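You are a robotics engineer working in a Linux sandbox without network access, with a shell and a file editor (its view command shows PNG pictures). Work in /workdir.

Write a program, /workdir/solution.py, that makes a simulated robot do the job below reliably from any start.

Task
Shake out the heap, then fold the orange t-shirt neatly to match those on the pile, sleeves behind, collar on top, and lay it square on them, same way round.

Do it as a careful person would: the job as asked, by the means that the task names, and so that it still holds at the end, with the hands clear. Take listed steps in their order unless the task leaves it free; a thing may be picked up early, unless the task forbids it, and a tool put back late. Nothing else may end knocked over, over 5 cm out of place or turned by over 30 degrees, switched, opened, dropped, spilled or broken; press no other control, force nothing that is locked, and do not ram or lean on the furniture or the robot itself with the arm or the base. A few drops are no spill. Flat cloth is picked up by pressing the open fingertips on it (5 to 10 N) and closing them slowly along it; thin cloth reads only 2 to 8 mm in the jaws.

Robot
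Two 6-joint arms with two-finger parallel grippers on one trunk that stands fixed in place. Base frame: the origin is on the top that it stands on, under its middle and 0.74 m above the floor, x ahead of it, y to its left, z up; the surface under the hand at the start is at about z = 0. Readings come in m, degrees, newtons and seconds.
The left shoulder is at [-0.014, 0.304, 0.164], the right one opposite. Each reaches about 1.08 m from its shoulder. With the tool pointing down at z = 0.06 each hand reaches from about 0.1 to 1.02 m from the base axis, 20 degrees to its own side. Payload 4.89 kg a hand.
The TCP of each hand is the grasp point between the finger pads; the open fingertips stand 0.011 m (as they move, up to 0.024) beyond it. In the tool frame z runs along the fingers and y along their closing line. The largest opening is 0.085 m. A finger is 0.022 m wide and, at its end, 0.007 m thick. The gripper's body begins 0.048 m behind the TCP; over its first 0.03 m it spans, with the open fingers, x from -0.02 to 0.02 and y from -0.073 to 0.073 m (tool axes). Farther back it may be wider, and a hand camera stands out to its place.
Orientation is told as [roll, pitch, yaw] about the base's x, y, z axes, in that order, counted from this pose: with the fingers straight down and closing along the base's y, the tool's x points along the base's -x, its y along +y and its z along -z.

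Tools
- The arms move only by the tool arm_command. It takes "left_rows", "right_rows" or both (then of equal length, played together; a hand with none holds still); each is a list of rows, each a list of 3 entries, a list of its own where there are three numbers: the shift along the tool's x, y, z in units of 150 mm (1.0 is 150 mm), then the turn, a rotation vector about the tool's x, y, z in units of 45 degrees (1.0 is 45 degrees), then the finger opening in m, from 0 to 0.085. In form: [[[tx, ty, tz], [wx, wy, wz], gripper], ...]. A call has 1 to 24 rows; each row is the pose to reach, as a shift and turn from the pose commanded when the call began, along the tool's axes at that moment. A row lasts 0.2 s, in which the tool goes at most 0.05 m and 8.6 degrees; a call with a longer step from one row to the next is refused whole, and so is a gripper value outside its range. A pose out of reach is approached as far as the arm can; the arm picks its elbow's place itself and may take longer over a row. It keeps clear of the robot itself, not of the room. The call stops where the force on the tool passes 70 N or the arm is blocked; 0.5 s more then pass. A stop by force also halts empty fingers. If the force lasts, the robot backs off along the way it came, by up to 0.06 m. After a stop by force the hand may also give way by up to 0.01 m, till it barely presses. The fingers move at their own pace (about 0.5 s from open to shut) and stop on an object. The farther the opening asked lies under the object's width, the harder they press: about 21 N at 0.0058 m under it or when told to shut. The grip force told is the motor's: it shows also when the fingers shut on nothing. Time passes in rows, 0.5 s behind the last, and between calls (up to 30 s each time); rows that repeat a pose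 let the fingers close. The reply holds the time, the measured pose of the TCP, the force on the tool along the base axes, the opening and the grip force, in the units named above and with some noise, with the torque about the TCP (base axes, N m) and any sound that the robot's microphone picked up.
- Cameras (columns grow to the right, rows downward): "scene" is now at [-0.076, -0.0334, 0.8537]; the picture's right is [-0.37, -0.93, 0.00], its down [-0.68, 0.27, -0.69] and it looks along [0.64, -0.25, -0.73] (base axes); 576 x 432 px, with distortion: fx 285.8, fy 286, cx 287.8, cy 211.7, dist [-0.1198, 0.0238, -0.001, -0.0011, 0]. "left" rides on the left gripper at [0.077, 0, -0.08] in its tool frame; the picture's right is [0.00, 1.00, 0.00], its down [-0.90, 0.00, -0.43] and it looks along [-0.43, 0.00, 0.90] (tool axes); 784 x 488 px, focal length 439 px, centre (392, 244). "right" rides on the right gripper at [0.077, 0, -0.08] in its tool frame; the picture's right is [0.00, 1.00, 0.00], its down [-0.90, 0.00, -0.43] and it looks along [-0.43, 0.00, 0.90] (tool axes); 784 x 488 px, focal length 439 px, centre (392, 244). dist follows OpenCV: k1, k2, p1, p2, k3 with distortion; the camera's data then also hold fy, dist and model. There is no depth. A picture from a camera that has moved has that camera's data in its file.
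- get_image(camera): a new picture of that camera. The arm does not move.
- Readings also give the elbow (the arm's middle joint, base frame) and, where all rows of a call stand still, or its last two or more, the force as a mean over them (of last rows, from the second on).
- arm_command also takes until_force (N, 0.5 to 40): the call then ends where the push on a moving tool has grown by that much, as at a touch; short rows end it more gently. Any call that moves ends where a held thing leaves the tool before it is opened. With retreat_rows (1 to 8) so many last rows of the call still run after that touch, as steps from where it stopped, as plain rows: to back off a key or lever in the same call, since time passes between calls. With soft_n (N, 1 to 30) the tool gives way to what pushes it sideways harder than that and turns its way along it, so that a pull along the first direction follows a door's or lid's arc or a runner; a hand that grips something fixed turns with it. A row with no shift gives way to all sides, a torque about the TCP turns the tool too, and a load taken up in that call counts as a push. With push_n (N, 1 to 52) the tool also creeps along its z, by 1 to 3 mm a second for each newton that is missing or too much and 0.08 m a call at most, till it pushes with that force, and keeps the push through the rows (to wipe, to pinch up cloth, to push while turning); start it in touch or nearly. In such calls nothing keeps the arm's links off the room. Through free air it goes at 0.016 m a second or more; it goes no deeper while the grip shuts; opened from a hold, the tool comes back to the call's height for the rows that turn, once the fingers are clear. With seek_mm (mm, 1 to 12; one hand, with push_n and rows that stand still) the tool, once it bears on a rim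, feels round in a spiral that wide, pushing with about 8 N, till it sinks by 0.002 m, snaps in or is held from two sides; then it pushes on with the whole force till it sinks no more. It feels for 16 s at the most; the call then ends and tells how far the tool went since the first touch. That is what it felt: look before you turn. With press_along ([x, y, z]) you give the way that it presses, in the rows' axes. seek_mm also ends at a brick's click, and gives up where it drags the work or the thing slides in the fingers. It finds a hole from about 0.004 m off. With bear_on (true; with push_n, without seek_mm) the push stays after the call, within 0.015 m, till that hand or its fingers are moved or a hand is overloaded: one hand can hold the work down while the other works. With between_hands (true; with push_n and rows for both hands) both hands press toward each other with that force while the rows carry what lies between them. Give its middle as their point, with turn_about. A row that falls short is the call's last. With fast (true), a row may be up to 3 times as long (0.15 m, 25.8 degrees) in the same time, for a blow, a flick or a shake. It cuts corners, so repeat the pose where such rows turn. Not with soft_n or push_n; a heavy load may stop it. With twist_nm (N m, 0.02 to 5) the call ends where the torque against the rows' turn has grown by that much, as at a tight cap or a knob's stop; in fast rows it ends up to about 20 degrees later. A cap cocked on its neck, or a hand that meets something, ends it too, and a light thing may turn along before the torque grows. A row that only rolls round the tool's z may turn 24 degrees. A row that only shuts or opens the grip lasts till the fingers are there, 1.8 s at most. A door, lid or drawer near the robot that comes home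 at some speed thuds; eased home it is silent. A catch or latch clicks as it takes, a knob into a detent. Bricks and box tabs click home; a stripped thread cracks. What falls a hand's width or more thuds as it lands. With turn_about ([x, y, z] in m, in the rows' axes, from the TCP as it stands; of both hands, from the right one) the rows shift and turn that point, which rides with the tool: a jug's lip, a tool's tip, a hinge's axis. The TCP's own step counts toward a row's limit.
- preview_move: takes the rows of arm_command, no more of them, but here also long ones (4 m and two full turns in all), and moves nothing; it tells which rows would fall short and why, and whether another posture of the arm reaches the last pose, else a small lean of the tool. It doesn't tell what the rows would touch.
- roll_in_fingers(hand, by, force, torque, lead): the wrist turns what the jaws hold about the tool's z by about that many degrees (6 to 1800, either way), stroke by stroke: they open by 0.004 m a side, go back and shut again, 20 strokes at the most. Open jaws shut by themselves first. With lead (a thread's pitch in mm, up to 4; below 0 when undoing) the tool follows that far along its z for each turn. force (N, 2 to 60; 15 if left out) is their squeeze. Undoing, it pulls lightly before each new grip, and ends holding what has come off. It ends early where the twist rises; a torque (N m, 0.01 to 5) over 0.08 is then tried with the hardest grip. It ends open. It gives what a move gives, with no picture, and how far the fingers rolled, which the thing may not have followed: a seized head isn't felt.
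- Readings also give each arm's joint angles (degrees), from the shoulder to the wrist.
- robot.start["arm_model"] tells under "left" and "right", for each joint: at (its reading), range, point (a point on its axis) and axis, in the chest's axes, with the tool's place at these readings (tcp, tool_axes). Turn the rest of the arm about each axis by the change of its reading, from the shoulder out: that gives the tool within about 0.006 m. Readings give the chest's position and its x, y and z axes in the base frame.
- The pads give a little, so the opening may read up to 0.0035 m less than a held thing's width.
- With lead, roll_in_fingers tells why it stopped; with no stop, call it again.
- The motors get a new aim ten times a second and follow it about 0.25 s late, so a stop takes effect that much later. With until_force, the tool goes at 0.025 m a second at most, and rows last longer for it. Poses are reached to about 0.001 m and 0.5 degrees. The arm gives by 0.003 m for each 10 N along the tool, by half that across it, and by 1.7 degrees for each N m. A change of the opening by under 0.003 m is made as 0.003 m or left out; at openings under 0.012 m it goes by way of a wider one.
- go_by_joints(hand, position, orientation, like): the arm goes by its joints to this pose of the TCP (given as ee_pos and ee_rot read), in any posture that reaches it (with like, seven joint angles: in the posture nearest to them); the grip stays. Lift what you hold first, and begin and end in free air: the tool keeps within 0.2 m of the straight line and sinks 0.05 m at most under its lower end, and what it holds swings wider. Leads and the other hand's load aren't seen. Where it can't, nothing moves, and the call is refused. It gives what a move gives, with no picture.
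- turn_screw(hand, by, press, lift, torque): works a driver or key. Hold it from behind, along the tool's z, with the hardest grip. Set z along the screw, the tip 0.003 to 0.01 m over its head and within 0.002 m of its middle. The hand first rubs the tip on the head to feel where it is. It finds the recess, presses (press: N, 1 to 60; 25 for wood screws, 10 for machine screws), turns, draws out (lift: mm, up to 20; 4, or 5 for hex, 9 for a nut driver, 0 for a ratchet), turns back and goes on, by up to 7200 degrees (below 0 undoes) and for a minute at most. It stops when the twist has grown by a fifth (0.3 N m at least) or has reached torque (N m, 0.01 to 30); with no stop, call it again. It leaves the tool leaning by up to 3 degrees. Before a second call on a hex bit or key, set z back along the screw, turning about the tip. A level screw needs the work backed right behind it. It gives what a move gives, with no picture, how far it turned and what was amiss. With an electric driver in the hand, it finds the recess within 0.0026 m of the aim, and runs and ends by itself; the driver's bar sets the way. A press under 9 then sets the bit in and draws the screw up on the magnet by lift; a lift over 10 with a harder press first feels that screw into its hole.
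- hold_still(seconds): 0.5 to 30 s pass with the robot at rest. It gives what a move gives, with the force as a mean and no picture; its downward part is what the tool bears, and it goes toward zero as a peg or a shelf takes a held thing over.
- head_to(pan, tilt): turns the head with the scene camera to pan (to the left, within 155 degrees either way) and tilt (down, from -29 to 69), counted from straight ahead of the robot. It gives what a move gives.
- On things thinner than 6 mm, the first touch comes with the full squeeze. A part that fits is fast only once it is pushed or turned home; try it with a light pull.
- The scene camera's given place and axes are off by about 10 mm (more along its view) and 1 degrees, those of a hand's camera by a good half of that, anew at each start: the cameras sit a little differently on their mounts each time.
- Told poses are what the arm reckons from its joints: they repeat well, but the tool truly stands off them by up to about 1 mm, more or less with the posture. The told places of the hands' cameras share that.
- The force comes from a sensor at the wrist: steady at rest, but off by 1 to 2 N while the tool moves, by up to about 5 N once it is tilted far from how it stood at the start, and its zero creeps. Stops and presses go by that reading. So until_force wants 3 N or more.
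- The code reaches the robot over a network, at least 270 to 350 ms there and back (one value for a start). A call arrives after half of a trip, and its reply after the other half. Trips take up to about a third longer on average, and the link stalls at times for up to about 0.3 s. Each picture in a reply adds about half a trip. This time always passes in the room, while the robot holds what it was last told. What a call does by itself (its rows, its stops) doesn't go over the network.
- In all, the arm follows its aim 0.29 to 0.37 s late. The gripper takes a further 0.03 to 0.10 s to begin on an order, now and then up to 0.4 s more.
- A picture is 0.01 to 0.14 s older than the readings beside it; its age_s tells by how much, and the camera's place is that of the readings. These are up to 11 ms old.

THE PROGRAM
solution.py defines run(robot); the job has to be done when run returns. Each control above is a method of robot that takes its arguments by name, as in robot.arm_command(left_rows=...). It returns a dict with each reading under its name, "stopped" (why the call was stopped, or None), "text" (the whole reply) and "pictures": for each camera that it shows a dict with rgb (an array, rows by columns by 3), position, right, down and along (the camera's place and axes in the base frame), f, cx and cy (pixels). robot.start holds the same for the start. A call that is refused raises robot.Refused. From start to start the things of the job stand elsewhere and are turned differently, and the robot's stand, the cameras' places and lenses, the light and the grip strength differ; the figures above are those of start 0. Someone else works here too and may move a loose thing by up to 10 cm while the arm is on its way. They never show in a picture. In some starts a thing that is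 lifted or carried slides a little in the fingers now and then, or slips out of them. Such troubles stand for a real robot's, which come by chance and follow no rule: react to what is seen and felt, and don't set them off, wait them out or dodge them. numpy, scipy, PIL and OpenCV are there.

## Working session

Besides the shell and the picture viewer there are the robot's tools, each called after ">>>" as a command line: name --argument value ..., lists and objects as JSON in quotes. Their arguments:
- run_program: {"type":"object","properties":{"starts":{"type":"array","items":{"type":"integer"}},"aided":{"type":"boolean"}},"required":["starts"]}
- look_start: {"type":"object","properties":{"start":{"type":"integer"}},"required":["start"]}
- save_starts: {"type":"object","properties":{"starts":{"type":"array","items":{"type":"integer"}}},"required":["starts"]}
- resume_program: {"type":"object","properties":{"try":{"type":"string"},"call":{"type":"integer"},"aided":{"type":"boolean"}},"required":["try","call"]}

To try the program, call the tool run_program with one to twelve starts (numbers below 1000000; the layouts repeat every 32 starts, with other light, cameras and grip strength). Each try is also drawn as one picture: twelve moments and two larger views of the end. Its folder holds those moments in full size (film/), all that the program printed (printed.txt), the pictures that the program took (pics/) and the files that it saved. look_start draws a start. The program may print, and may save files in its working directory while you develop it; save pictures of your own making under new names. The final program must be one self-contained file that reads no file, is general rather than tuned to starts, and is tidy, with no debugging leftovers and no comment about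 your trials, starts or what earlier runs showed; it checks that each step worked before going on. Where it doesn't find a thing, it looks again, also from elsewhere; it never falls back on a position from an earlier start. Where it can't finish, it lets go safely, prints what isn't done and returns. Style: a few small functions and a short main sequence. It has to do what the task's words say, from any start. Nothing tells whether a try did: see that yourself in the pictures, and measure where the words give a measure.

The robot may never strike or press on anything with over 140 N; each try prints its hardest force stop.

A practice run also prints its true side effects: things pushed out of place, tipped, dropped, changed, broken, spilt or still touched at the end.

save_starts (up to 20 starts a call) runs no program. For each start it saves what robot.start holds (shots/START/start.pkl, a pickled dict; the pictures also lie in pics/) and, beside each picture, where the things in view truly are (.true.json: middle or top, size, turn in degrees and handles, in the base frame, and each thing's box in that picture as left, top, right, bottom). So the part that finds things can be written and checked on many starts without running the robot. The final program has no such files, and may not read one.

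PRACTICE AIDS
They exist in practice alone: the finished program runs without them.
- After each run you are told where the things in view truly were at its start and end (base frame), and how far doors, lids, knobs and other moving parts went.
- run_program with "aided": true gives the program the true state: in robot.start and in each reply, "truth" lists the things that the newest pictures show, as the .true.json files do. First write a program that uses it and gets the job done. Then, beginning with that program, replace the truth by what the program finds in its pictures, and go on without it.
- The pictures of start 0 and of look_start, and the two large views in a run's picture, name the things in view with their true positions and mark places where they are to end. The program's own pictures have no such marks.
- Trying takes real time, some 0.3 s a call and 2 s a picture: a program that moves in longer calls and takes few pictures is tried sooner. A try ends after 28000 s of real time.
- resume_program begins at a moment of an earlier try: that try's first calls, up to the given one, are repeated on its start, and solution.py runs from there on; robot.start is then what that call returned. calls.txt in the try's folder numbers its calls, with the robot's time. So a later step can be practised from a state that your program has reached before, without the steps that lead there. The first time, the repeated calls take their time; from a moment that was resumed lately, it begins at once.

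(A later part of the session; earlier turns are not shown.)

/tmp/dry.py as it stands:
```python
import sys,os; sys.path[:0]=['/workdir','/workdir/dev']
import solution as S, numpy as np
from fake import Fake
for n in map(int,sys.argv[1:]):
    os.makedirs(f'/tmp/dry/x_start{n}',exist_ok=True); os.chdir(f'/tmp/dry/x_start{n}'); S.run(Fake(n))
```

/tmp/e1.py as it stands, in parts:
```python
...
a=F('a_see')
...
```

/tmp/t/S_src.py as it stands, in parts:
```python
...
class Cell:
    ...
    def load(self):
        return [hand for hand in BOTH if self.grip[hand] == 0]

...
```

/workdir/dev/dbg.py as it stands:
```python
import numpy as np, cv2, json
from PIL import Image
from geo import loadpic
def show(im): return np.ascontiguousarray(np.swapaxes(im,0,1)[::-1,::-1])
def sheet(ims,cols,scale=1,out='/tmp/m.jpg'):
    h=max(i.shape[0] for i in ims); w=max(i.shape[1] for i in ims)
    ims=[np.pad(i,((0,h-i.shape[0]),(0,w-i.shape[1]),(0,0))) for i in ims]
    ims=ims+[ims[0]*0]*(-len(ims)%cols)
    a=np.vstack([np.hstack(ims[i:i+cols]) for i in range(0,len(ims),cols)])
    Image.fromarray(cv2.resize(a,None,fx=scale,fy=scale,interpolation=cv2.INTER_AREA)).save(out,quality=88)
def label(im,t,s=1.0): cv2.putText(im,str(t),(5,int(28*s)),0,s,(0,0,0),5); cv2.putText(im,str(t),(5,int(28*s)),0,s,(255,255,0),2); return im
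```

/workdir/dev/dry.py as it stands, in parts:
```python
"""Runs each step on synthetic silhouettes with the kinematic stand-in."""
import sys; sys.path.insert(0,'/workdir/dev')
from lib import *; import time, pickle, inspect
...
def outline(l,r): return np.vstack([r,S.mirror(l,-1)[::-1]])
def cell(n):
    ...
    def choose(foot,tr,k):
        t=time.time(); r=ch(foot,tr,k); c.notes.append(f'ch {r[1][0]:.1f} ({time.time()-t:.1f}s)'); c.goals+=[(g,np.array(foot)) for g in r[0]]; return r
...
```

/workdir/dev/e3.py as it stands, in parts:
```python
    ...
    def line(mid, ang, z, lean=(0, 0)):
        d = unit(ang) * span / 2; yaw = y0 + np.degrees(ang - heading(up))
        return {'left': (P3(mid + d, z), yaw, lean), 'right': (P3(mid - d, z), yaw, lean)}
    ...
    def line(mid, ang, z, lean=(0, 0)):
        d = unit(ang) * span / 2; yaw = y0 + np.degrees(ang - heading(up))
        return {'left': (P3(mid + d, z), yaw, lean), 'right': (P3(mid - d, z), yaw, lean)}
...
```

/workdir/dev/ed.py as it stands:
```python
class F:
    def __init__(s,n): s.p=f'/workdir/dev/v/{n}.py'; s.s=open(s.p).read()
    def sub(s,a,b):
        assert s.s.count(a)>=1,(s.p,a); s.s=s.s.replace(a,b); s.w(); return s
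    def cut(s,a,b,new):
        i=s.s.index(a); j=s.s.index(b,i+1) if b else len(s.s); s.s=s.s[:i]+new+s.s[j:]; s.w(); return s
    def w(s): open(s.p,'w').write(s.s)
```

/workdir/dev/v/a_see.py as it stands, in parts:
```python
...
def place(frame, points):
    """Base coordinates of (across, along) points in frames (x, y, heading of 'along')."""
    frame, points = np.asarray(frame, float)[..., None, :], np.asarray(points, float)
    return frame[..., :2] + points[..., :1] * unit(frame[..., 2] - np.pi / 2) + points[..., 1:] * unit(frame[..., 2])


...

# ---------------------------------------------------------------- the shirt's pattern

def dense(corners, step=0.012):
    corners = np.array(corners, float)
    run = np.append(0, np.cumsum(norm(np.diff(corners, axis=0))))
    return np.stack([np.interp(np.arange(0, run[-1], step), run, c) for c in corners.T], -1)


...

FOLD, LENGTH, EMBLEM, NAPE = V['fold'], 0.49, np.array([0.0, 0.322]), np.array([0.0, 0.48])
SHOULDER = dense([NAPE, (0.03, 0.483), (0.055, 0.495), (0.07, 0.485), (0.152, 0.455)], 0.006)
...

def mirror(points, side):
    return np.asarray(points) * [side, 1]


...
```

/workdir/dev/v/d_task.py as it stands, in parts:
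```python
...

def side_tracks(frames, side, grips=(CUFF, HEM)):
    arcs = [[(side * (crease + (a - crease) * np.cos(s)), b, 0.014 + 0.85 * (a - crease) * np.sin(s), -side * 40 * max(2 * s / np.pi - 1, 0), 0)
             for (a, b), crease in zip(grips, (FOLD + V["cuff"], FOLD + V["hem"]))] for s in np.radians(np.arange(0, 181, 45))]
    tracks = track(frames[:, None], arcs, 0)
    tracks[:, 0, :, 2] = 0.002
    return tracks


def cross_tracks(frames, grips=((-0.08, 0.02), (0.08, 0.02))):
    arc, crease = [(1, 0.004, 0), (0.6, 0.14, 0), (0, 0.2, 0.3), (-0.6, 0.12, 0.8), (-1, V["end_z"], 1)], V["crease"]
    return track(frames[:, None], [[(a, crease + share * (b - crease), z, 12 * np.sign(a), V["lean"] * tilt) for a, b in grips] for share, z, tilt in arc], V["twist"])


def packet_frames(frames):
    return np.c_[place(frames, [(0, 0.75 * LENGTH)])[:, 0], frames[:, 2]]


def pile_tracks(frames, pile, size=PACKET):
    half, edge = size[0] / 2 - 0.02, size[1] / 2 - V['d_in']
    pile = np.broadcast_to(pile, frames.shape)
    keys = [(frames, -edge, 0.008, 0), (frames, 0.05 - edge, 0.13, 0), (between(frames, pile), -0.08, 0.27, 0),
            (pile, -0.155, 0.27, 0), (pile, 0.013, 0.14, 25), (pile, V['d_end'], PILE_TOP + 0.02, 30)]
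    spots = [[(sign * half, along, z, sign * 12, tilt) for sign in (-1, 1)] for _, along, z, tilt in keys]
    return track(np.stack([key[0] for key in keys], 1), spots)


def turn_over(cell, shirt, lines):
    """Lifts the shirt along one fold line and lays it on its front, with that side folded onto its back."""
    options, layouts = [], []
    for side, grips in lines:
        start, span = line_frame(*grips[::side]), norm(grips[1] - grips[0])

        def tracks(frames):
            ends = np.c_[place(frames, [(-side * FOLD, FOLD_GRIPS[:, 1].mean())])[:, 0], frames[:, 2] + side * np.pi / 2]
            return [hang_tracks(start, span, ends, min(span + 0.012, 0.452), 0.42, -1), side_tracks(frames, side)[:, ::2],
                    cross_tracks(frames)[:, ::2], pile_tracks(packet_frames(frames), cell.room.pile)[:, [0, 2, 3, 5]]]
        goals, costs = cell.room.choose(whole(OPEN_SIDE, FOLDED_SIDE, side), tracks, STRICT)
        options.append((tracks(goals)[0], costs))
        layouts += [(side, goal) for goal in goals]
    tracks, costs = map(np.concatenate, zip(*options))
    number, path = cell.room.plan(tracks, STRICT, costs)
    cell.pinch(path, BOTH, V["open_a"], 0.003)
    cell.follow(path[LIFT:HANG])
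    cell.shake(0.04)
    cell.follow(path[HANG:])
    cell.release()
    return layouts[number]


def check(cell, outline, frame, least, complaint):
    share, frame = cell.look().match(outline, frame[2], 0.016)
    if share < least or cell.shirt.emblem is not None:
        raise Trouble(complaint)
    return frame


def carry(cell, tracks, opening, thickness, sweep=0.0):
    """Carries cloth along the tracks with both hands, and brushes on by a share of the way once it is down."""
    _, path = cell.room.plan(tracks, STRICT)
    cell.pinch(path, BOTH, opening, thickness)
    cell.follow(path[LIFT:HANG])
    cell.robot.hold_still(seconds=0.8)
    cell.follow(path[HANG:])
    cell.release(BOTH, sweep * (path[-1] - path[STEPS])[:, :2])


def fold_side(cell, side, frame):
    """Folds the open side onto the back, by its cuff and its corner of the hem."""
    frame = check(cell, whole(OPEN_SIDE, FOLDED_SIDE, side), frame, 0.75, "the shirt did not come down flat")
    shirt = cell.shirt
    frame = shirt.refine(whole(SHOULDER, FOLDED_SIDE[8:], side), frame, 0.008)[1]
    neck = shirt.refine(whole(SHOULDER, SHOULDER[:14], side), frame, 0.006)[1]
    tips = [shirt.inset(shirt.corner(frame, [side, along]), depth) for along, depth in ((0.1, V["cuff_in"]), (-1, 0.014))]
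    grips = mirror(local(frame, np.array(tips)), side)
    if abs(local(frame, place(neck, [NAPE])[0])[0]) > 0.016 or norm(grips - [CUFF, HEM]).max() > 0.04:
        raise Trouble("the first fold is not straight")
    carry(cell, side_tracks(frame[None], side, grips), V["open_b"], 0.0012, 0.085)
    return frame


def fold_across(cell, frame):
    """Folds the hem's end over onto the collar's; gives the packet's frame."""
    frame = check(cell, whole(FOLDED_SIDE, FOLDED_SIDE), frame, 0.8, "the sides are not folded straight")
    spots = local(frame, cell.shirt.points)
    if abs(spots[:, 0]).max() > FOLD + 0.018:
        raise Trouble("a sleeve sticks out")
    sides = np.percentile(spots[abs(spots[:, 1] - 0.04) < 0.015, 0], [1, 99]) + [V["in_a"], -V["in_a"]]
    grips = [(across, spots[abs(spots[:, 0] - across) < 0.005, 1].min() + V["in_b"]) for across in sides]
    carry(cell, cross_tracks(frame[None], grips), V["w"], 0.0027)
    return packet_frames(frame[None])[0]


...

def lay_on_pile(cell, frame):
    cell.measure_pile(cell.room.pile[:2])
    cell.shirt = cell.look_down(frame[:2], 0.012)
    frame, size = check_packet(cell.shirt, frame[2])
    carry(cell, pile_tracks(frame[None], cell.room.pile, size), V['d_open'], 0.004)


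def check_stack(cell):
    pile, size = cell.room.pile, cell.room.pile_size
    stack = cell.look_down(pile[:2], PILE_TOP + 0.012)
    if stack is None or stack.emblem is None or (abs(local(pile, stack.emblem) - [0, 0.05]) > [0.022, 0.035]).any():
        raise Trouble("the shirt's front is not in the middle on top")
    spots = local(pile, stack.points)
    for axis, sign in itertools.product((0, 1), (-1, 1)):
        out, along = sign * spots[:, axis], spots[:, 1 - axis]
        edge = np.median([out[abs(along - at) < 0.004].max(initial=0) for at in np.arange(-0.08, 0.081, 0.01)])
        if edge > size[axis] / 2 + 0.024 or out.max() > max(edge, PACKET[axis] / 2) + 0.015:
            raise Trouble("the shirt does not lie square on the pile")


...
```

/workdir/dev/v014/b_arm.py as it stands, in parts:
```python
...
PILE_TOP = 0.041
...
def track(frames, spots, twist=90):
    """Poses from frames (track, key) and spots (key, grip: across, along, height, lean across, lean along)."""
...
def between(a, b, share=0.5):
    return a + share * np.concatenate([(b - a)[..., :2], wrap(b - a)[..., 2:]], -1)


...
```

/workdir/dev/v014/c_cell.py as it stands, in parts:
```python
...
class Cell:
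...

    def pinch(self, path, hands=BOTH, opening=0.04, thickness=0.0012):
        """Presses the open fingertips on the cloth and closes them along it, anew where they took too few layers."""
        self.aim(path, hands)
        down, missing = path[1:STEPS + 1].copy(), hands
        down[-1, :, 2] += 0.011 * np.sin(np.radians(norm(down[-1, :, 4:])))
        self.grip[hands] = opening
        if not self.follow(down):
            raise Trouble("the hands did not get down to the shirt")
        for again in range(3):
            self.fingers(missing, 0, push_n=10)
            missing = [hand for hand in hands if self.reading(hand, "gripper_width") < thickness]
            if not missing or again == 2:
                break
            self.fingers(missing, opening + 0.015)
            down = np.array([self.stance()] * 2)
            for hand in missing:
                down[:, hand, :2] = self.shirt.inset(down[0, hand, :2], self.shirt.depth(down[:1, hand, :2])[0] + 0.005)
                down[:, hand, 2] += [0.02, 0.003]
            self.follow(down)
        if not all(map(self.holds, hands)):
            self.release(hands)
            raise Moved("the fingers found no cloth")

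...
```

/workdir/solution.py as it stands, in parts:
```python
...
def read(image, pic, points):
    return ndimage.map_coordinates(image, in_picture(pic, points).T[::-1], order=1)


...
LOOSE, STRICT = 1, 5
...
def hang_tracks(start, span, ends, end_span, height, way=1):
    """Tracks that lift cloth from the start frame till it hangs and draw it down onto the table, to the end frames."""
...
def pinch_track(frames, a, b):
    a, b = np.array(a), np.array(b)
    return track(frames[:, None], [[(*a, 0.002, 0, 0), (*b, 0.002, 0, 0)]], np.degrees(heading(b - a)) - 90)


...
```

```bash
cd /workdir; cp -r dev/v dev/v017; cat > /tmp/e.py <<'EOF'
import sys; sys.path.insert(0,'/workdir/dev')
from ed import F
F('a_see').cut("FOLD, LENGTH, EMBLEM, NAPE =", "def mirror(", '''FOLD, LENGTH = 0.098, 0.49
PACKET = np.array([0.207, 0.24])
EMBLEM, NAPE, CUFF, HEM = np.array([(0, 0.322), (0, 0.48), (0.25, 0.368), (0.163, 0.018)])
SHOULDER_GRIPS = np.array([(-0.14, 0.446), (0.14, 0.446)])
FOLD_GRIPS = np.array([(FOLD + 0.006, 0.461), (FOLD + 0.004, 0.015)])
SHOULDER = dense([NAPE, (0.03, 0.483), (0.055, 0.495), (0.07, 0.485), (0.152, 0.455)], 0.006)
SLEEVE = dense([(0.16, 0.452), (0.28, 0.378), (0.222, 0.28)])
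WAIST = dense([(0, 0), (0.175, 0), (0.175, 0.12)])
BODY = np.vstack([WAIST, dense([(0.175, 0.12), (0.175, 0.2)]), SHOULDER[-6::-2]])
OPEN_SIDE = dense([(0.06, 0.005), (0.177, 0.005), (0.177, 0.29), (0.218, 0.28), (0.272, 0.38), (0.16, 0.455), (0.058, 0.498)])
FOLDED_SIDE = dense([(0.03, 0.005), (FOLD, 0.005), (FOLD, 0.476), (0.058, 0.498)])


''').sub("the shirt's pattern\n", "the shirt's pattern\n# Places on the shirt are (across, along), from the middle of its hem toward its collar.\n")
F('c_cell').sub("opening=0.04, thickness=0.0012)", "opening=0.04, thickness=0.0017)")
f=F('d_task')
f.cut("def side_tracks(", "def turn_over(", '''def side_tracks(frames, side, grips=(CUFF, HEM)):
    """Arcs that take a cuff and a corner of the hem over the side's fold line."""
    def spot(grip, crease, angle):
        arm, lean = grip[0] - crease, 40 * max(2 * angle / np.pi - 1, 0)
        return side * (crease + arm * np.cos(angle)), grip[1], 0.014 + 0.85 * arm * np.sin(angle), -side * lean, 0
    arcs = [[spot(grips[0], FOLD + 0.007, angle), spot(grips[1], FOLD + 0.009, angle)] for angle in np.linspace(0, np.pi, 5)]
    tracks = track(frames[:, None], arcs, 0)
    tracks[:, 0, :, 2] = 0.002
    return tracks


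def cross_tracks(frames, grips=((-0.08, 0.02), (0.08, 0.02))):
    """Arcs that take the hem's end over to the collar's."""
    arc, crease = [(1, 0.004, 0), (0.6, 0.14, 0), (0, 0.2, 12), (-0.6, 0.12, 32), (-1, 0.02, 40)], LENGTH / 2 - 0.002
    spots = [[(a, crease + share * (b - crease), z, 12 * np.sign(a), lean) for a, b in grips] for share, z, lean in arc]
    return track(frames[:, None], spots)


def packet_frames(frames):
    return np.c_[place(frames, [(0, 0.75 * LENGTH)])[:, 0], frames[:, 2]]


def pile_tracks(frames, pile, size=PACKET):
    """Tracks that lift the packet by its crease and draw it down onto the pile, collar first and front up."""
    half, edge = size / 2 - [0.02, 0.015]
    pile = np.broadcast_to(pile, frames.shape)
    keys = [(frames, -edge, 0.008, 0), (frames, 0.05 - edge, 0.13, 0), (between(frames, pile), -0.08, 0.27, 0),
            (pile, -0.155, 0.27, 0), (pile, 0.013, 0.14, 25), (pile, 0.097, PILE_TOP + 0.02, 30)]
    spots = [[(sign * half, along, z, sign * 12, lean) for sign in (-1, 1)] for _, along, z, lean in keys]
    return track(np.stack([key[0] for key in keys], 1), spots)


''')
f.sub('V["open_a"]','0.04').sub('V["cuff_in"]','0.012').sub('V["open_b"], 0.0012,','0.028, 0.0017,').sub('V["in_b"]','0.012').sub('V["w"]','0.04').sub("V['d_open'], 0.004)","0.045, 0.0045)")
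f.sub('''    sides = np.percentile(spots[abs(spots[:, 1] - 0.04) < 0.015, 0], [1, 99]) + [V["in_a"], -V["in_a"]]
''','''    waist = spots[abs(spots[:, 1] - spots[:, 1].min() - 0.04) < 0.015, 0]
    sides = np.percentile(waist, [1, 99]) + [0.02, -0.02]
''')
f.sub('''def check(cell, outline, frame, least, complaint):
''','''def check(cell, outline, frame, least, complaint):
    """The shirt's frame, if it lies on its front and shows at least that share of the outline."""
''').sub('''def check_stack(cell):
''','''def check_stack(cell):
    """Makes sure that the shirt lies front up and square on the pile, with nothing sticking out."""
''').sub('''def lay_on_pile(cell, frame):
''','''def lay_on_pile(cell, frame):
    """Looks at the pile and the packet again, and turns the packet over onto the pile."""
''').sub("and brushes on by a share of the way once it is down.","lets it settle on the way, and brushes on by a share of the way once it is down.")
EOF
python3 /tmp/e.py; grep -n "V\[" dev/v/[a-d]_*.py; cat > dev/v/y_var.py <<'EOF'
V = dict(cap=9000)
EOF
cat > final.sh <<'EOF'
#!/bin/sh
cd /workdir/dev/v; cat a_see.py b_arm.py c_cell.py d_task.py > /workdir/solution.py
EOF
sh final.sh; python3 -m pyflakes solution.py 2>&1 | head; awk 'length>140' solution.py | wc -l; wc solution.py; sed -n '/^# -* folding/,$p' solution.py; timeout 500 python3 dev/dry.py 0 16 26 2>&1 | tail -30
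```

```text
python3.13: No module named pyflakes
2
 1106  7032 57171 solution.py
# ---------------------------------------------------------------- folding

def side_tracks(frames, side, grips=(CUFF, HEM)):
    """Arcs that take a cuff and a corner of the hem over the side's fold line."""
    def spot(grip, crease, angle):
        arm, lean = grip[0] - crease, 40 * max(2 * angle / np.pi - 1, 0)
        return side * (crease + arm * np.cos(angle)), grip[1], 0.014 + 0.85 * arm * np.sin(angle), -side * lean, 0
    arcs = [[spot(grips[0], FOLD + 0.007, angle), spot(grips[1], FOLD + 0.009, angle)] for angle in np.linspace(0, np.pi, 5)]
    tracks = track(frames[:, None], arcs, 0)
    tracks[:, 0, :, 2] = 0.002
    return tracks


def cross_tracks(frames, grips=((-0.08, 0.02), (0.08, 0.02))):
    """Arcs that take the hem's end over to the collar's."""
    arc, crease = [(1, 0.004, 0), (0.6, 0.14, 0), (0, 0.2, 12), (-0.6, 0.12, 32), (-1, 0.02, 40)], LENGTH / 2 - 0.002
    spots = [[(a, crease + share * (b - crease), z, 12 * np.sign(a), lean) for a, b in grips] for share, z, lean in arc]
    return track(frames[:, None], spots)


def packet_frames(frames):
    return np.c_[place(frames, [(0, 0.75 * LENGTH)])[:, 0], frames[:, 2]]


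def pile_tracks(frames, pile, size=PACKET):
    """Tracks that lift the packet by its crease and draw it down onto the pile, collar first and front up."""
    half, edge = size / 2 - [0.02, 0.015]
    pile = np.broadcast_to(pile, frames.shape)
    keys = [(frames, -edge, 0.008, 0), (frames, 0.05 - edge, 0.13, 0), (between(frames, pile), -0.08, 0.27, 0),
            (pile, -0.155, 0.27, 0), (pile, 0.013, 0.14, 25), (pile, 0.097, PILE_TOP + 0.02, 30)]
    spots = [[(sign * half, along, z, sign * 12, lean) for sign in (-1, 1)] for _, along, z, lean in keys]
    return track(np.stack([key[0] for key in keys], 1), spots)


def turn_over(cell, shirt, lines):
    """Lifts the shirt along one fold line and lays it on its front, with that side folded onto its back."""
    options, layouts = [], []
    for side, grips in lines:
        start, span = line_frame(*grips[::side]), norm(grips[1] - grips[0])

        def tracks(frames):
            ends = np.c_[place(frames, [(-side * FOLD, FOLD_GRIPS[:, 1].mean())])[:, 0], frames[:, 2] + side * np.pi / 2]
            return [hang_tracks(start, span, ends, min(span + 0.012, 0.452), 0.42, -1), side_tracks(frames, side)[:, ::2],
                    cross_tracks(frames)[:, ::2], pile_tracks(packet_frames(frames), cell.room.pile)[:, [0, 2, 3, 5]]]
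        goals, costs = cell.room.choose(whole(OPEN_SIDE, FOLDED_SIDE, side), tracks, STRICT)
        options.append((tracks(goals)[0], costs))
        layouts += [(side, goal) for goal in goals]
    tracks, costs = map(np.concatenate, zip(*options))
    number, path = cell.room.plan(tracks, STRICT, costs)
    cell.pinch(path, BOTH, 0.04, 0.003)
    cell.follow(path[LIFT:HANG])
    cell.shake(0.04)
    cell.follow(path[HANG:])
    cell.release()
    return layouts[number]


def check(cell, outline, frame, least, complaint):
    """The shirt's frame, if it lies on its front and shows at least that share of the outline."""
    share, frame = cell.look().match(outline, frame[2], 0.016)
    if share < least or cell.shirt.emblem is not None:
        raise Trouble(complaint)
    return frame


def carry(cell, tracks, opening, thickness, sweep=0.0):
    """Carries cloth along the tracks with both hands, lets it settle on the way, and brushes on by a share of the way once it is down."""
    _, path = cell.room.plan(tracks, STRICT)
    cell.pinch(path, BOTH, opening, thickness)
    cell.follow(path[LIFT:HANG])
    cell.robot.hold_still(seconds=0.8)
    cell.follow(path[HANG:])
    cell.release(BOTH, sweep * (path[-1] - path[STEPS])[:, :2])


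def fold_side(cell, side, frame):
    """Folds the open side onto the back, by its cuff and its corner of the hem."""
    frame = check(cell, whole(OPEN_SIDE, FOLDED_SIDE, side), frame, 0.75, "the shirt did not come down flat")
    shirt = cell.shirt
    frame = shirt.refine(whole(SHOULDER, FOLDED_SIDE[8:], side), frame, 0.008)[1]
    neck = shirt.refine(whole(SHOULDER, SHOULDER[:14], side), frame, 0.006)[1]
    tips = [shirt.inset(shirt.corner(frame, [side, along]), depth) for along, depth in ((0.1, 0.012), (-1, 0.014))]
    grips = mirror(local(frame, np.array(tips)), side)
    if abs(local(frame, place(neck, [NAPE])[0])[0]) > 0.016 or norm(grips - [CUFF, HEM]).max() > 0.04:
        raise Trouble("the first fold is not straight")
    carry(cell, side_tracks(frame[None], side, grips), 0.028, 0.0017, 0.085)
    return frame


def fold_across(cell, frame):
    """Folds the hem's end over onto the collar's; gives the packet's frame."""
    frame = check(cell, whole(FOLDED_SIDE, FOLDED_SIDE), frame, 0.8, "the sides are not folded straight")
    spots = local(frame, cell.shirt.points)
    if abs(spots[:, 0]).max() > FOLD + 0.018:
        raise Trouble("a sleeve sticks out")
    waist = spots[abs(spots[:, 1] - spots[:, 1].min() - 0.04) < 0.015, 0]
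    sides = np.percentile(waist, [1, 99]) + [0.02, -0.02]
    grips = [(across, spots[abs(spots[:, 0] - across) < 0.005, 1].min() + 0.012) for across in sides]
    carry(cell, cross_tracks(frame[None], grips), 0.04, 0.0027)
    return packet_frames(frame[None])[0]


def check_packet(shirt, near):
    if shirt is None or shirt.emblem is not None:
        raise Trouble("the hem's half is not on top")
    frame, size = shirt.rectangle(near)
    if abs(size - PACKET).max() > 0.045 or shirt.area < 0.8 * size.prod():
        raise Trouble("the folded shirt is not square")
    return frame, size


def lay_on_pile(cell, frame):
    """Looks at the pile and the packet again, and turns the packet over onto the pile."""
    cell.measure_pile(cell.room.pile[:2])
    cell.shirt = cell.look_down(frame[:2], 0.012)
    frame, size = check_packet(cell.shirt, frame[2])
    carry(cell, pile_tracks(frame[None], cell.room.pile, size), 0.045, 0.0045)


def check_stack(cell):
    """Makes sure that the shirt lies front up and square on the pile, with nothing sticking out."""
    pile, size = cell.room.pile, cell.room.pile_size
    stack = cell.look_down(pile[:2], PILE_TOP + 0.012)
    if stack is None or stack.emblem is None or (abs(local(pile, stack.emblem) - [0, 0.05]) > [0.022, 0.035]).any():
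        raise Trouble("the shirt's front is not in the middle on top")
    spots = local(pile, stack.points)
    for axis, sign in itertools.product((0, 1), (-1, 1)):
        out, along = sign * spots[:, axis], spots[:, 1 - axis]
        edge = np.median([out[abs(along - at) < 0.004].max(initial=0) for at in np.arange(-0.08, 0.081, 0.01)])
        if edge > size[axis] / 2 + 0.024 or out.max() > max(edge, PACKET[axis] / 2) + 0.015:
            raise Trouble("the shirt does not lie square on the pile")


def insist(step, *args):
    """Does a step, and begins it anew where the shirt was not found under the fingers."""
    for _ in range(3):
        try:
            return step(*args)
        except Moved as trouble:
            print(f"Looking again: {trouble}.")
    return step(*args)


def run(robot):
    cell = Cell(robot)
    try:
        cell.survey()
    except Trouble as trouble:
        return print(f"Nothing is done: {trouble}.")
    while cell.moves_left > 0:
        try:
            side, frame = shake_out(cell)
            frame = insist(fold_side, cell, side, frame)
            frame = insist(fold_across, cell, frame)
            insist(lay_on_pile, cell, frame)
            check_stack(cell)
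            return print("The shirt lies folded on the pile.")
        except Trouble as trouble:
            print(f"This attempt failed: {trouble}.")
            cell.moves_left -= 2
            cell.let_go()
    print("Not done: the shirt does not lie neatly folded on the pile.")
0
    A ch 8.1 (12.3s) ch 6.3 (12.5s) pl#6 7 0.007 (12,5.9s) tw00 worst 0.007 36s cpu 31
    B pl#0 2 0.011 (1,0.5s) tw00 worst 0.01 22s cpu 1
    C pl#0 21 -0.003 (12,4.4s) tw00 worst -0.002 31s cpu 5
    D pl#0 0 0.012 (1,0.3s) tw00 worst 0.012 28s cpu 1
16
    dangle ch 0.0 (2.1s) pl#0 1 0.011 (1,0.5s) tw00 worst 0.011 29s cpu 3
    ends ch 0.4 (5.2s) ch 3.3 (5.5s) pl#2 9 0.008 (12,5.0s) tw00 worst 0.001 36s cpu 16
    shoulders False ch 0.3 (5.4s) ch 0.0 (5.7s) pl#6 7 0.008 (12,7.1s) tw00 worst 0.001 35s cpu 19
    A ch 15.3 (14.2s) ch 3.7 (12.1s) pl#8 10 0.003 (12,5.9s) tw00 worst 0.004 40s cpu 32
    B pl#0 3 0.009 (12,5.9s) tw00 worst 0.01 19s cpu 7
    C pl#0 4 0.009 (3,1.5s) tw00 worst 0.008 28s cpu 2
    D pl#0 0 0.012 (1,0.1s) tw00 worst 0.012 30s cpu 0
26
    dangle ch 0.7 (2.3s) pl#1 12 -0.003 (12,5.7s) tw10 worst -0.003 31s cpu 9
    ends ch 7.3 (6.0s) ch 0.4 (5.8s) pl#8 70 -0.012 (16,5.9s) tw10 worst -0.011 40s cpu 18
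    shoulders False ch 5.8 (5.8s) ch 2.6 (6.5s) pl#8 81 -0.011 (13,8.4s) tw00 worst -0.008 40s cpu 22
    A ch 25.1 (14.1s) ch 11.8 (13.8s) best -0.030 at 14 R12 [   0.58   -0.24    0.28 -180.21  -30.84   22.27] [ 0.13 -0.24  0.28 -0.21 56.96 -8.04] TROUBLE the arms cannot make that move worst 0.012 1s cpu 38
    shoulders True ch 1.8 (6.0s) ch 4.9 (6.0s) pl#1 42 -0.004 (12,7.4s) tw00 worst 0.001 41s cpu 21
    A ch 24.3 (14.1s) ch 11.4 (14.3s) best -0.028 at 14 R12 [   0.59   -0.23    0.28 -177.93  -29.15   20.54] [  0.14  -0.25   0.28 -87.93  57.1   -5.54] TROUBLE the arms cannot make that move worst 0.012 1s cpu 40
    shoulders True ch 2.9 (6.2s) ch 5.5 (6.2s) pl#1 55 -0.006 (12,9.8s) tw00 worst -0.002 41s cpu 24
    A ch 24.6 (15.3s) ch 11.4 (14.6s) best -0.030 at 14 R12 [  0.58  -0.25   0.28 -90.98 -28.96  23.29] [ 0.13 -0.24  0.28 -0.98 57.01 -8.1 ] TROUBLE the arms cannot make that move worst 0.012 1s cpu 42
    shoulders True ch 2.6 (6.4s) ch 4.3 (6.4s) pl#0 76 -0.010 (19,10.0s) tw00 worst -0.008 34s cpu 24
```

```bash
cd /workdir; (SEED=1 OUT=/tmp/m1.jpg timeout 560 python3 dev/dry.py 26 > /tmp/d1.txt 2>&1 &  SEED=2 OUT=/tmp/m.jpg timeout 560 python3 dev/dry.py 26 > /tmp/d2.txt 2>&1; wait); cut -c1-220 /tmp/d1.txt /tmp/d2.txt; python3 - <<'EOF'
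import pickle,numpy as np
L=pickle.load(open('/workdir/dev/layouts.pkl','rb'))
for n in (16,17,26): print(n,{k:v for k,v in L[n].items() if k!='shirt'})
for r in ('014_start346','014_start336','014_start369'):
    v=pickle.load(open(f'/workdir/runs/{r}/view03.pkl','rb')); print(r,v['table'],v['pile'])
EOF
grep -v truth runs/014_start346/log.txt | grep "choose\|plan\|>>\|!!" | cut -c1-120
```

```text
26
    dangle ch 0.7 (2.6s) pl#1 12 -0.003 (12,12.9s) tw10 worst -0.003 31s cpu 16
    ends ch 0.1 (6.1s) ch 6.9 (5.9s) pl#4 42 -0.004 (12,10.1s) tw00 worst -0.005 41s cpu 24
    shoulders True ch 1.7 (5.9s) ch 1.4 (5.7s) pl#7 48 -0.009 (20,21.3s) tw00 worst -0.009 44s cpu 35
    A ch 25.7 (13.6s) ch 12.7 (14.2s) best -0.029 at 14 R12 [   0.58   -0.24    0.28 -180.69  -24.68   20.34] [ 0.13 -0.24  0.28 -0.69 56.68 -8.87] TROUBLE the arms cannot make that move worst 0.012 1s cpu 47
    shoulders True ch 2.4 (6.4s) ch 5.1 (5.8s) best -0.038 at 18 R9 [  0.02  -0.21   0.01 -44.81 -21.73  -0.73] [  0.23  -0.41   0.01 135.19  24.95  19.22] TROUBLE the arms cannot make that move worst 0.012 1s cpu 41
26
    dangle ch 0.7 (2.6s) pl#1 12 -0.003 (12,12.3s) tw10 worst -0.003 31s cpu 16
    ends ch 12.4 (6.2s) ch 0.4 (6.1s) pl#11 62 -0.009 (12,10.2s) tw00 worst -0.007 39s cpu 24
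    shoulders True ch 5.9 (6.3s) ch 3.5 (7.2s) pl#5 50 -0.005 (12,19.1s) tw00 worst -0.006 41s cpu 35
    A ch 23.2 (12.4s) ch 12.6 (12.7s) best -0.027 at 18 G2 [   0.02   -0.17    0.01 -117.38  -22.81   -9.17] [  0.43  -0.38   0.01 -27.38 -13.54  13.92] TROUBLE the arms cannot make that move worst 0.012 1s cpu 48
    shoulders True ch 2.9 (6.1s) ch 3.1 (7.7s) best -0.026 at 3 R9 [   0.52   -0.38    0.   -167.65   -8.15   -1.79] [ 0.24 -0.44  0.   12.35 19.85  4.35] TROUBLE the arms cannot make that move worst 0.012 1s cpu 41
16 {'angle': np.float64(0.0), 'hi': array([0.704, 0.594]), 'pile': [([0.518, 0.147], -8.0)]}
17 {'angle': np.float64(0.5), 'hi': array([0.62674195, 0.64892282]), 'pile': [([0.452, 0.127], 5.0)]}
26 {'angle': np.float64(0.5), 'hi': array([0.5924144 , 0.57367486]), 'pile': [([0.413, 0.165], -4.0)]}
014_start346 [ 0.5834125 -0.6077512  0.       ] [ 0.41299934  0.16557487 -0.12246534]
014_start336 [ 0.68309881 -0.60816763  0.        ] [ 0.5168134   0.14619184 -0.15350969]
014_start369 [ 0.63356063 -0.65895512  0.        ] [0.45149939 0.12713385 0.06325899]
[   70   30 #15] >> dangle
[   73   30 #15] choose ((6, 3), [0.009 0.091 0.19  0.037 0.037 0.037]) 
[   74   30 #15] plan (0, (19, 2, 6)) 
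[  564   69 #29] >> dangle
[  566   69 #29] choose ((6, 3), [0.    0.009 0.001 0.141 0.087 0.009]) 
[  567   69 #29] plan (0, (19, 2, 6)) 
[  778  107 #41] >> spread_by_ends
[  783  107 #41] choose ((6, 3), [5.245 5.296 5.381 0.093 0.    0.   ]) 
[  789  107 #41] choose ((6, 3), [5.447 6.278 5.804 5.094 6.058 5.208]) 
[  799  107 #41] !! plan the arms cannot make that move
[  799  107 #41] !! spread_by_ends the arms cannot make that move
[  799  107 #41] >> dangle
[  801  107 #41] choose ((6, 3), [0.009 0.009 0.009 0.009 0.009 0.037]) 
[  802  107 #41] plan (0, (19, 2, 6)) 
[ 1174  169 #54] >> spread_by_ends
[ 1179  169 #54] choose ((6, 3), [5.134 6.25  6.236 6.366 6.226 5.192]) 
[ 1185  169 #54] choose ((6, 3), [5.044 5.08  5.192 0.033 0.    0.   ]) 
[ 1191  169 #54] plan (4, (19, 2, 6)) 
[ 1551  225 #70] >> dangle
[ 1553  225 #70] choose ((6, 3), [0.009 0.009 0.009 0.037 0.152 0.085]) 
[ 1554  225 #70] plan (0, (19, 2, 6)) 
[ 1779  265 #82] >> spread_by_ends
[ 1784  265 #82] choose ((6, 3), [5.542 5.715 5.531 5.08  5.409 5.784]) 
[ 1789  265 #82] choose ((6, 3), [0.    0.    0.    0.    0.568 0.   ]) 
[ 1794  265 #82] plan (6, (19, 2, 6)) 
[ 2140  337 #102] >> spread_by_side
[ 2145  337 #102] choose ((6, 3), [6.615 6.634 6.903 3.146 3.01  3.457]) 
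[ 2150  337 #102] choose ((6, 3), [3.836 5.941 4.845 9.691 9.749 9.853]) 
[ 2160  337 #102] !! plan the arms cannot make that move
[ 2160  337 #102] !! spread_by_side the arms cannot make that move
[ 2160  337 #102] >> dangle
[ 2162  337 #102] choose ((6, 3), [0.347 0.37  0.037 1.224 1.183 1.2  ]) 
[ 2162  337 #102] plan (0, (19, 2, 6)) 
[ 2332  393 #114] >> spread_by_ends
[ 2337  393 #114] choose ((6, 3), [7.732 7.702 5.963 6.848 7.768 8.734]) 
[ 2343  393 #114] choose ((6, 3), [0.137 0.124 0.009 1.711 0.844 3.532]) 
[ 2351  393 #114] plan (2, (19, 2, 6)) 
[ 2611  455 #130] >> spread_by_shoulders
[ 2616  455 #130] choose ((6, 3), [2.096 2.109 3.204 4.727 4.053 3.844]) 
[ 2622  455 #130] choose ((6, 3), [0.631 0.956 0.96  3.87  3.723 3.774]) 
[ 2629  455 #130] plan (6, (19, 2, 6)) 
[ 2923  526 #148] >> spread_by_side
[ 2929  526 #148] choose ((6, 3), [6.696 6.372 6.601 3.58  3.582 3.76 ]) 
[ 2935  526 #148] choose ((6, 3), [ 9.944 11.234  6.443  6.641  6.404 11.521]) 
[ 2940  526 #148] plan (5, (19, 2, 6)) 
[ 3157  594 #165] >> spread_by_shoulders
[ 3162  594 #165] choose ((6, 3), [4.344 4.632 4.864 3.798 3.996 3.927]) 
[ 3167  594 #165] choose ((6, 3), [2.15  2.379 2.591 6.732 6.051 6.512]) 
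[ 3174  594 #165] plan (5, (19, 2, 6)) 
[ 3479  657 #182] >> turn_over
[ 3489  657 #182] choose ((6, 3), [10.171 11.373 10.616 15.276 16.933 16.107]) 
[ 3500  657 #182] choose ((6, 3), [ 9.658 10.476 10.502 20.548 20.968 20.749]) 
[ 3506  657 #182] plan (3, (19, 2, 6)) 
[ 3720  718 #193] >> fold_side
[ 3735  727 #197] plan (0, (16, 2, 6)) 
[ 3892  760 #207] >> fold_across
[ 3907  768 #211] plan (0, (16, 2, 6)) 
[ 4066  803 #221] >> lay_on_pile
[ 4078  814 #226] plan (0, (19, 2, 6)) 
[ 4271  842 #235] >> check_stack
```

View /tmp/m.jpg

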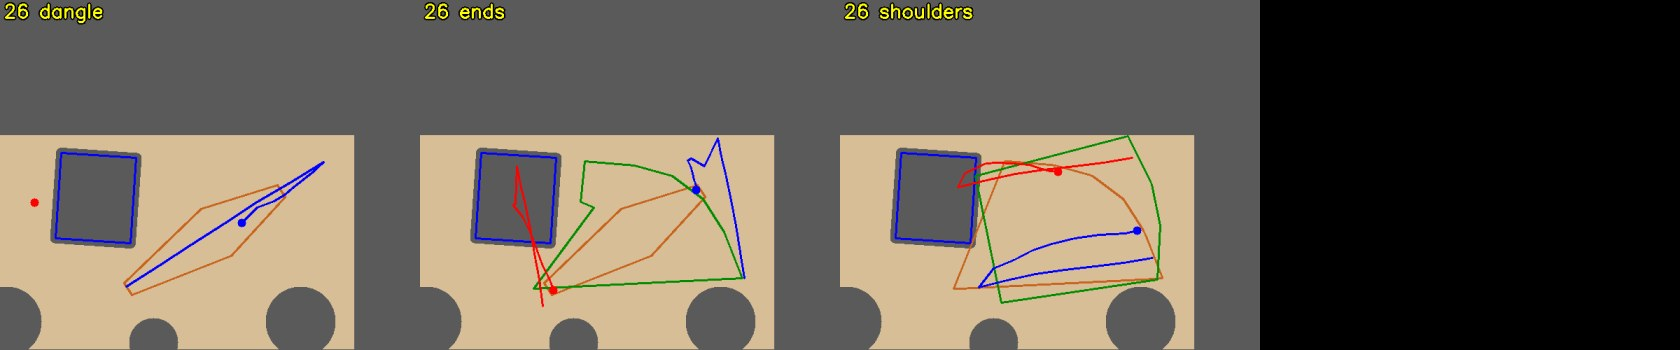

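```bash
cd /workdir; python3 - <<'EOF'
import pickle,numpy as np
L=pickle.load(open('/workdir/dev/layouts.pkl','rb'))
L[26]['hi']=np.array([.5834,.6078]); L[16]['hi']=np.array([.683,.608]); L[17]['hi']=np.array([.6336,.659])
pickle.dump(L,open('/workdir/dev/layouts.pkl','wb'))
EOF
(SEED=1 OUT=/tmp/m1.jpg timeout 560 python3 dev/dry.py 26 26 > /tmp/d1.txt 2>&1 &  SEED=2 OUT=/tmp/m.jpg timeout 560 python3 dev/dry.py 26 26 > /tmp/d2.txt 2>&1; wait); cut -c1-220 /tmp/d1.txt /tmp/d2.txt
```

```text
26
    dangle ch 0.3 (2.0s) pl#0 1 0.008 (1,0.9s) tw10 worst 0.009 27s cpu 3
    ends ch 0.1 (5.1s) ch 5.1 (5.4s) pl#0 23 -0.011 (12,15.1s) tw00 worst 0.006 26s cpu 26
    shoulders True ch 2.0 (4.8s) ch 2.7 (4.8s) pl#2 24 -0.003 (12,15.1s) tw00 worst -0.003 28s cpu 26
    A ch 11.4 (12.4s) ch 10.0 (13.4s) pl#4 26 -0.011 (12,14.1s) tw00 worst -0.011 32s cpu 46
    B pl#0 4 0.001 (12,10.4s) tw00 worst 0.001 31s cpu 11
    C pl#0 58 -0.012 (12,14.2s) tw00 worst -0.013 30s cpu 15
    D pl#0 1 0.009 (1,0.6s) tw00 worst 0.008 31s cpu 1
26
    dangle ch 0.3 (2.4s) pl#0 1 0.008 (1,0.8s) tw10 worst 0.009 27s cpu 3
    ends ch 9.9 (5.5s) ch 5.8 (6.1s) pl#0 7 0.002 (15,15.6s) tw00 worst 0.009 26s cpu 28
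    shoulders False ch 2.7 (5.5s) ch 4.3 (7.0s) best -0.016 at 3 L0 [  0.43   0.04   0.    49.93 -11.24 -13.36] [ 0.25 -0.17  0.   49.93  9.17 10.9 ] TROUBLE the arms cannot make that move worst 0.035 1s cpu 39
26
    dangle ch 0.3 (2.0s) pl#0 1 0.008 (1,0.9s) tw10 worst 0.009 27s cpu 4
    ends ch 0.5 (5.1s) ch 7.2 (5.5s) pl#1 26 -0.010 (12,13.4s) tw00 worst 0.002 33s cpu 25
    shoulders True ch 2.0 (5.8s) ch 2.7 (5.8s) pl#0 13 0.002 (12,17.5s) tw00 worst 0.01 27s cpu 30
    A ch 10.9 (11.9s) ch 11.9 (14.4s) pl#5 26 -0.011 (12,14.9s) tw00 worst -0.011 34s cpu 47
    B pl#0 2 0.010 (3,3.6s) tw00 worst 0.01 30s cpu 4
    C pl#0 46 -0.012 (12,14.7s) tw00 worst -0.013 30s cpu 16
    D pl#0 1 0.009 (1,0.8s) tw00 worst 0.008 31s cpu 2
26
    dangle ch 0.3 (2.8s) pl#0 1 0.008 (1,0.6s) tw10 worst 0.009 27s cpu 4
    ends ch 0.5 (5.6s) ch 5.4 (5.6s) pl#1 24 -0.012 (12,13.7s) tw00 worst 0.007 31s cpu 26
    shoulders True ch 2.0 (6.3s) ch 2.7 (5.3s) pl#0 11 0.001 (12,15.6s) tw00 worst 0.01 34s cpu 28
    A ch 10.9 (15.4s) ch 9.9 (12.3s) pl#2 17 -0.005 (13,6.1s) tw00 worst 0.007 36s cpu 34
    B pl#0 8 -0.004 (12,4.7s) tw00 worst -0.004 33s cpu 5
    C pl#0 23 -0.011 (12,5.1s) tw01 worst -0.011 33s cpu 6
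    D pl#0 1 0.011 (1,0.5s) tw00 worst 0.011 31s cpu 1
```

```bash
cd /workdir; cat > /tmp/e.py <<'EOF'
import sys; sys.path.insert(0,'/workdir/dev')
from ed import F
F('b_arm').sub('''            frames = best + self.random.normal(0, [0.02, 0.02, 0.1], (count // 2 + 1, 6, 3)) * np.linspace(0, 1.2, count // 2 + 1)[:, None, None]
''','''            scatter = np.linspace(0, 1.2, count // 2 + 1)[:, None, None]
            frames = best + scatter * self.random.normal(0, [0.02, 0.02, 0.1], (len(scatter), 6, 3))
''')
F('d_task').sub('''    goals, costs = cell.room.choose(rope, lambda frames: [hang_tracks(starts[0], 0, frames, 0, 0.64), pinch_track(frames, (0, 0), (0, -0.5))], LOOSE)
''','''
    def moves(frames):
        return [hang_tracks(starts[0], 0, frames, 0, 0.64), pinch_track(frames, (0, 0), (0, -0.5))]
    goals, costs = cell.room.choose(rope, moves, LOOSE)
''').sub("Carries cloth along the tracks with both hands, lets it settle on the way, and brushes on by a share of the way once it is down.","Carries cloth along the tracks with a pause to settle, and brushes on by a share of the way once it is down.")
EOF
python3 /tmp/e.py; sh final.sh; awk 'length>140' solution.py | wc -l; python3 - <<'EOF'
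import ast,builtins,re
src=open('/workdir/solution.py').read(); t=ast.parse(src)
names=[n.id for n in ast.walk(t) if isinstance(n,ast.Name)]+[n.attr for n in ast.walk(t) if isinstance(n,ast.Attribute)]
defs=[n.name for n in ast.walk(t) if isinstance(n,(ast.FunctionDef,ast.ClassDef))]
print('unused defs',[d for d in defs if d not in names])
print('unused consts',[n for n in set(names) if n.isupper() and names.count(n)<2])
stored={n.id for n in ast.walk(t) if isinstance(n,ast.Name) and isinstance(n.ctx,ast.Store)}|{a.arg for a in ast.walk(t) if isinstance(a,ast.arg)}|set(defs)|set(dir(builtins))|{'np','cv2','ndimage','optimize','Rotation','itertools','contextlib','trouble','refusal'}
print('undefined',{n.id for n in ast.walk(t) if isinstance(n,ast.Name)}-stored)
print([l for l in src.split('\n') if '#' in l])
EOF
timeout 300 python3 dev/dry.py 6 2>&1 | tail -8; cp -r dev/v dev/v018; cp solution.py dev/final018.py
```

```text
0
unused defs ['__init__', '__init__', '__init__']
unused consts ['INTER_LINEAR', 'MORPH_ELLIPSE', 'MORPH_CLOSE']
undefined set()
['# ---------------------------------------------------------------- pictures', "# ---------------------------------------------------------------- the shirt's pattern", '# Places on the shirt are (across, along), from the middle of its hem toward its collar.', "# ---------------------------------------------------------------- the arms' reach", "# A pose is the fingertips' x, y, z, the yaw, and the wrist's lean toward x and y (degrees).", "# A stance is the left and the right hand's pose, and a path is a row of stances.", '# ---------------------------------------------------------------- the robot at work', '    # ------------------------------------------------------------ looking', '    # ------------------------------------------------------------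 handling cloth', '# ---------------------------------------------------------------- hanging the shirt up and laying it down', '# ---------------------------------------------------------------- folding']
6
    dangle ch 0.0 (1.7s) pl#0 1 -0.003 (1,0.2s) tw00 worst 0.0 26s cpu 2
    ends ch 0.1 (5.0s) ch 0.2 (5.3s) pl#0 4 0.004 (1,0.5s) tw00 worst 0.011 34s cpu 11
    shoulders False ch 0.0 (4.2s) ch 0.0 (4.1s) pl#6 0 0.012 (1,0.5s) tw00 worst 0.011 29s cpu 9
    A ch 6.2 (11.5s) ch 5.7 (11.0s) pl#6 2 0.010 (1,0.7s) tw00 worst 0.01 32s cpu 23
    B pl#0 0 0.012 (1,0.2s) tw00 worst 0.012 26s cpu 1
    C pl#0 10 -0.005 (12,4.5s) tw00 worst -0.005 29s cpu 5
    D pl#0 2 0.011 (1,0.5s) tw00 worst 0.011 32s cpu 1
```

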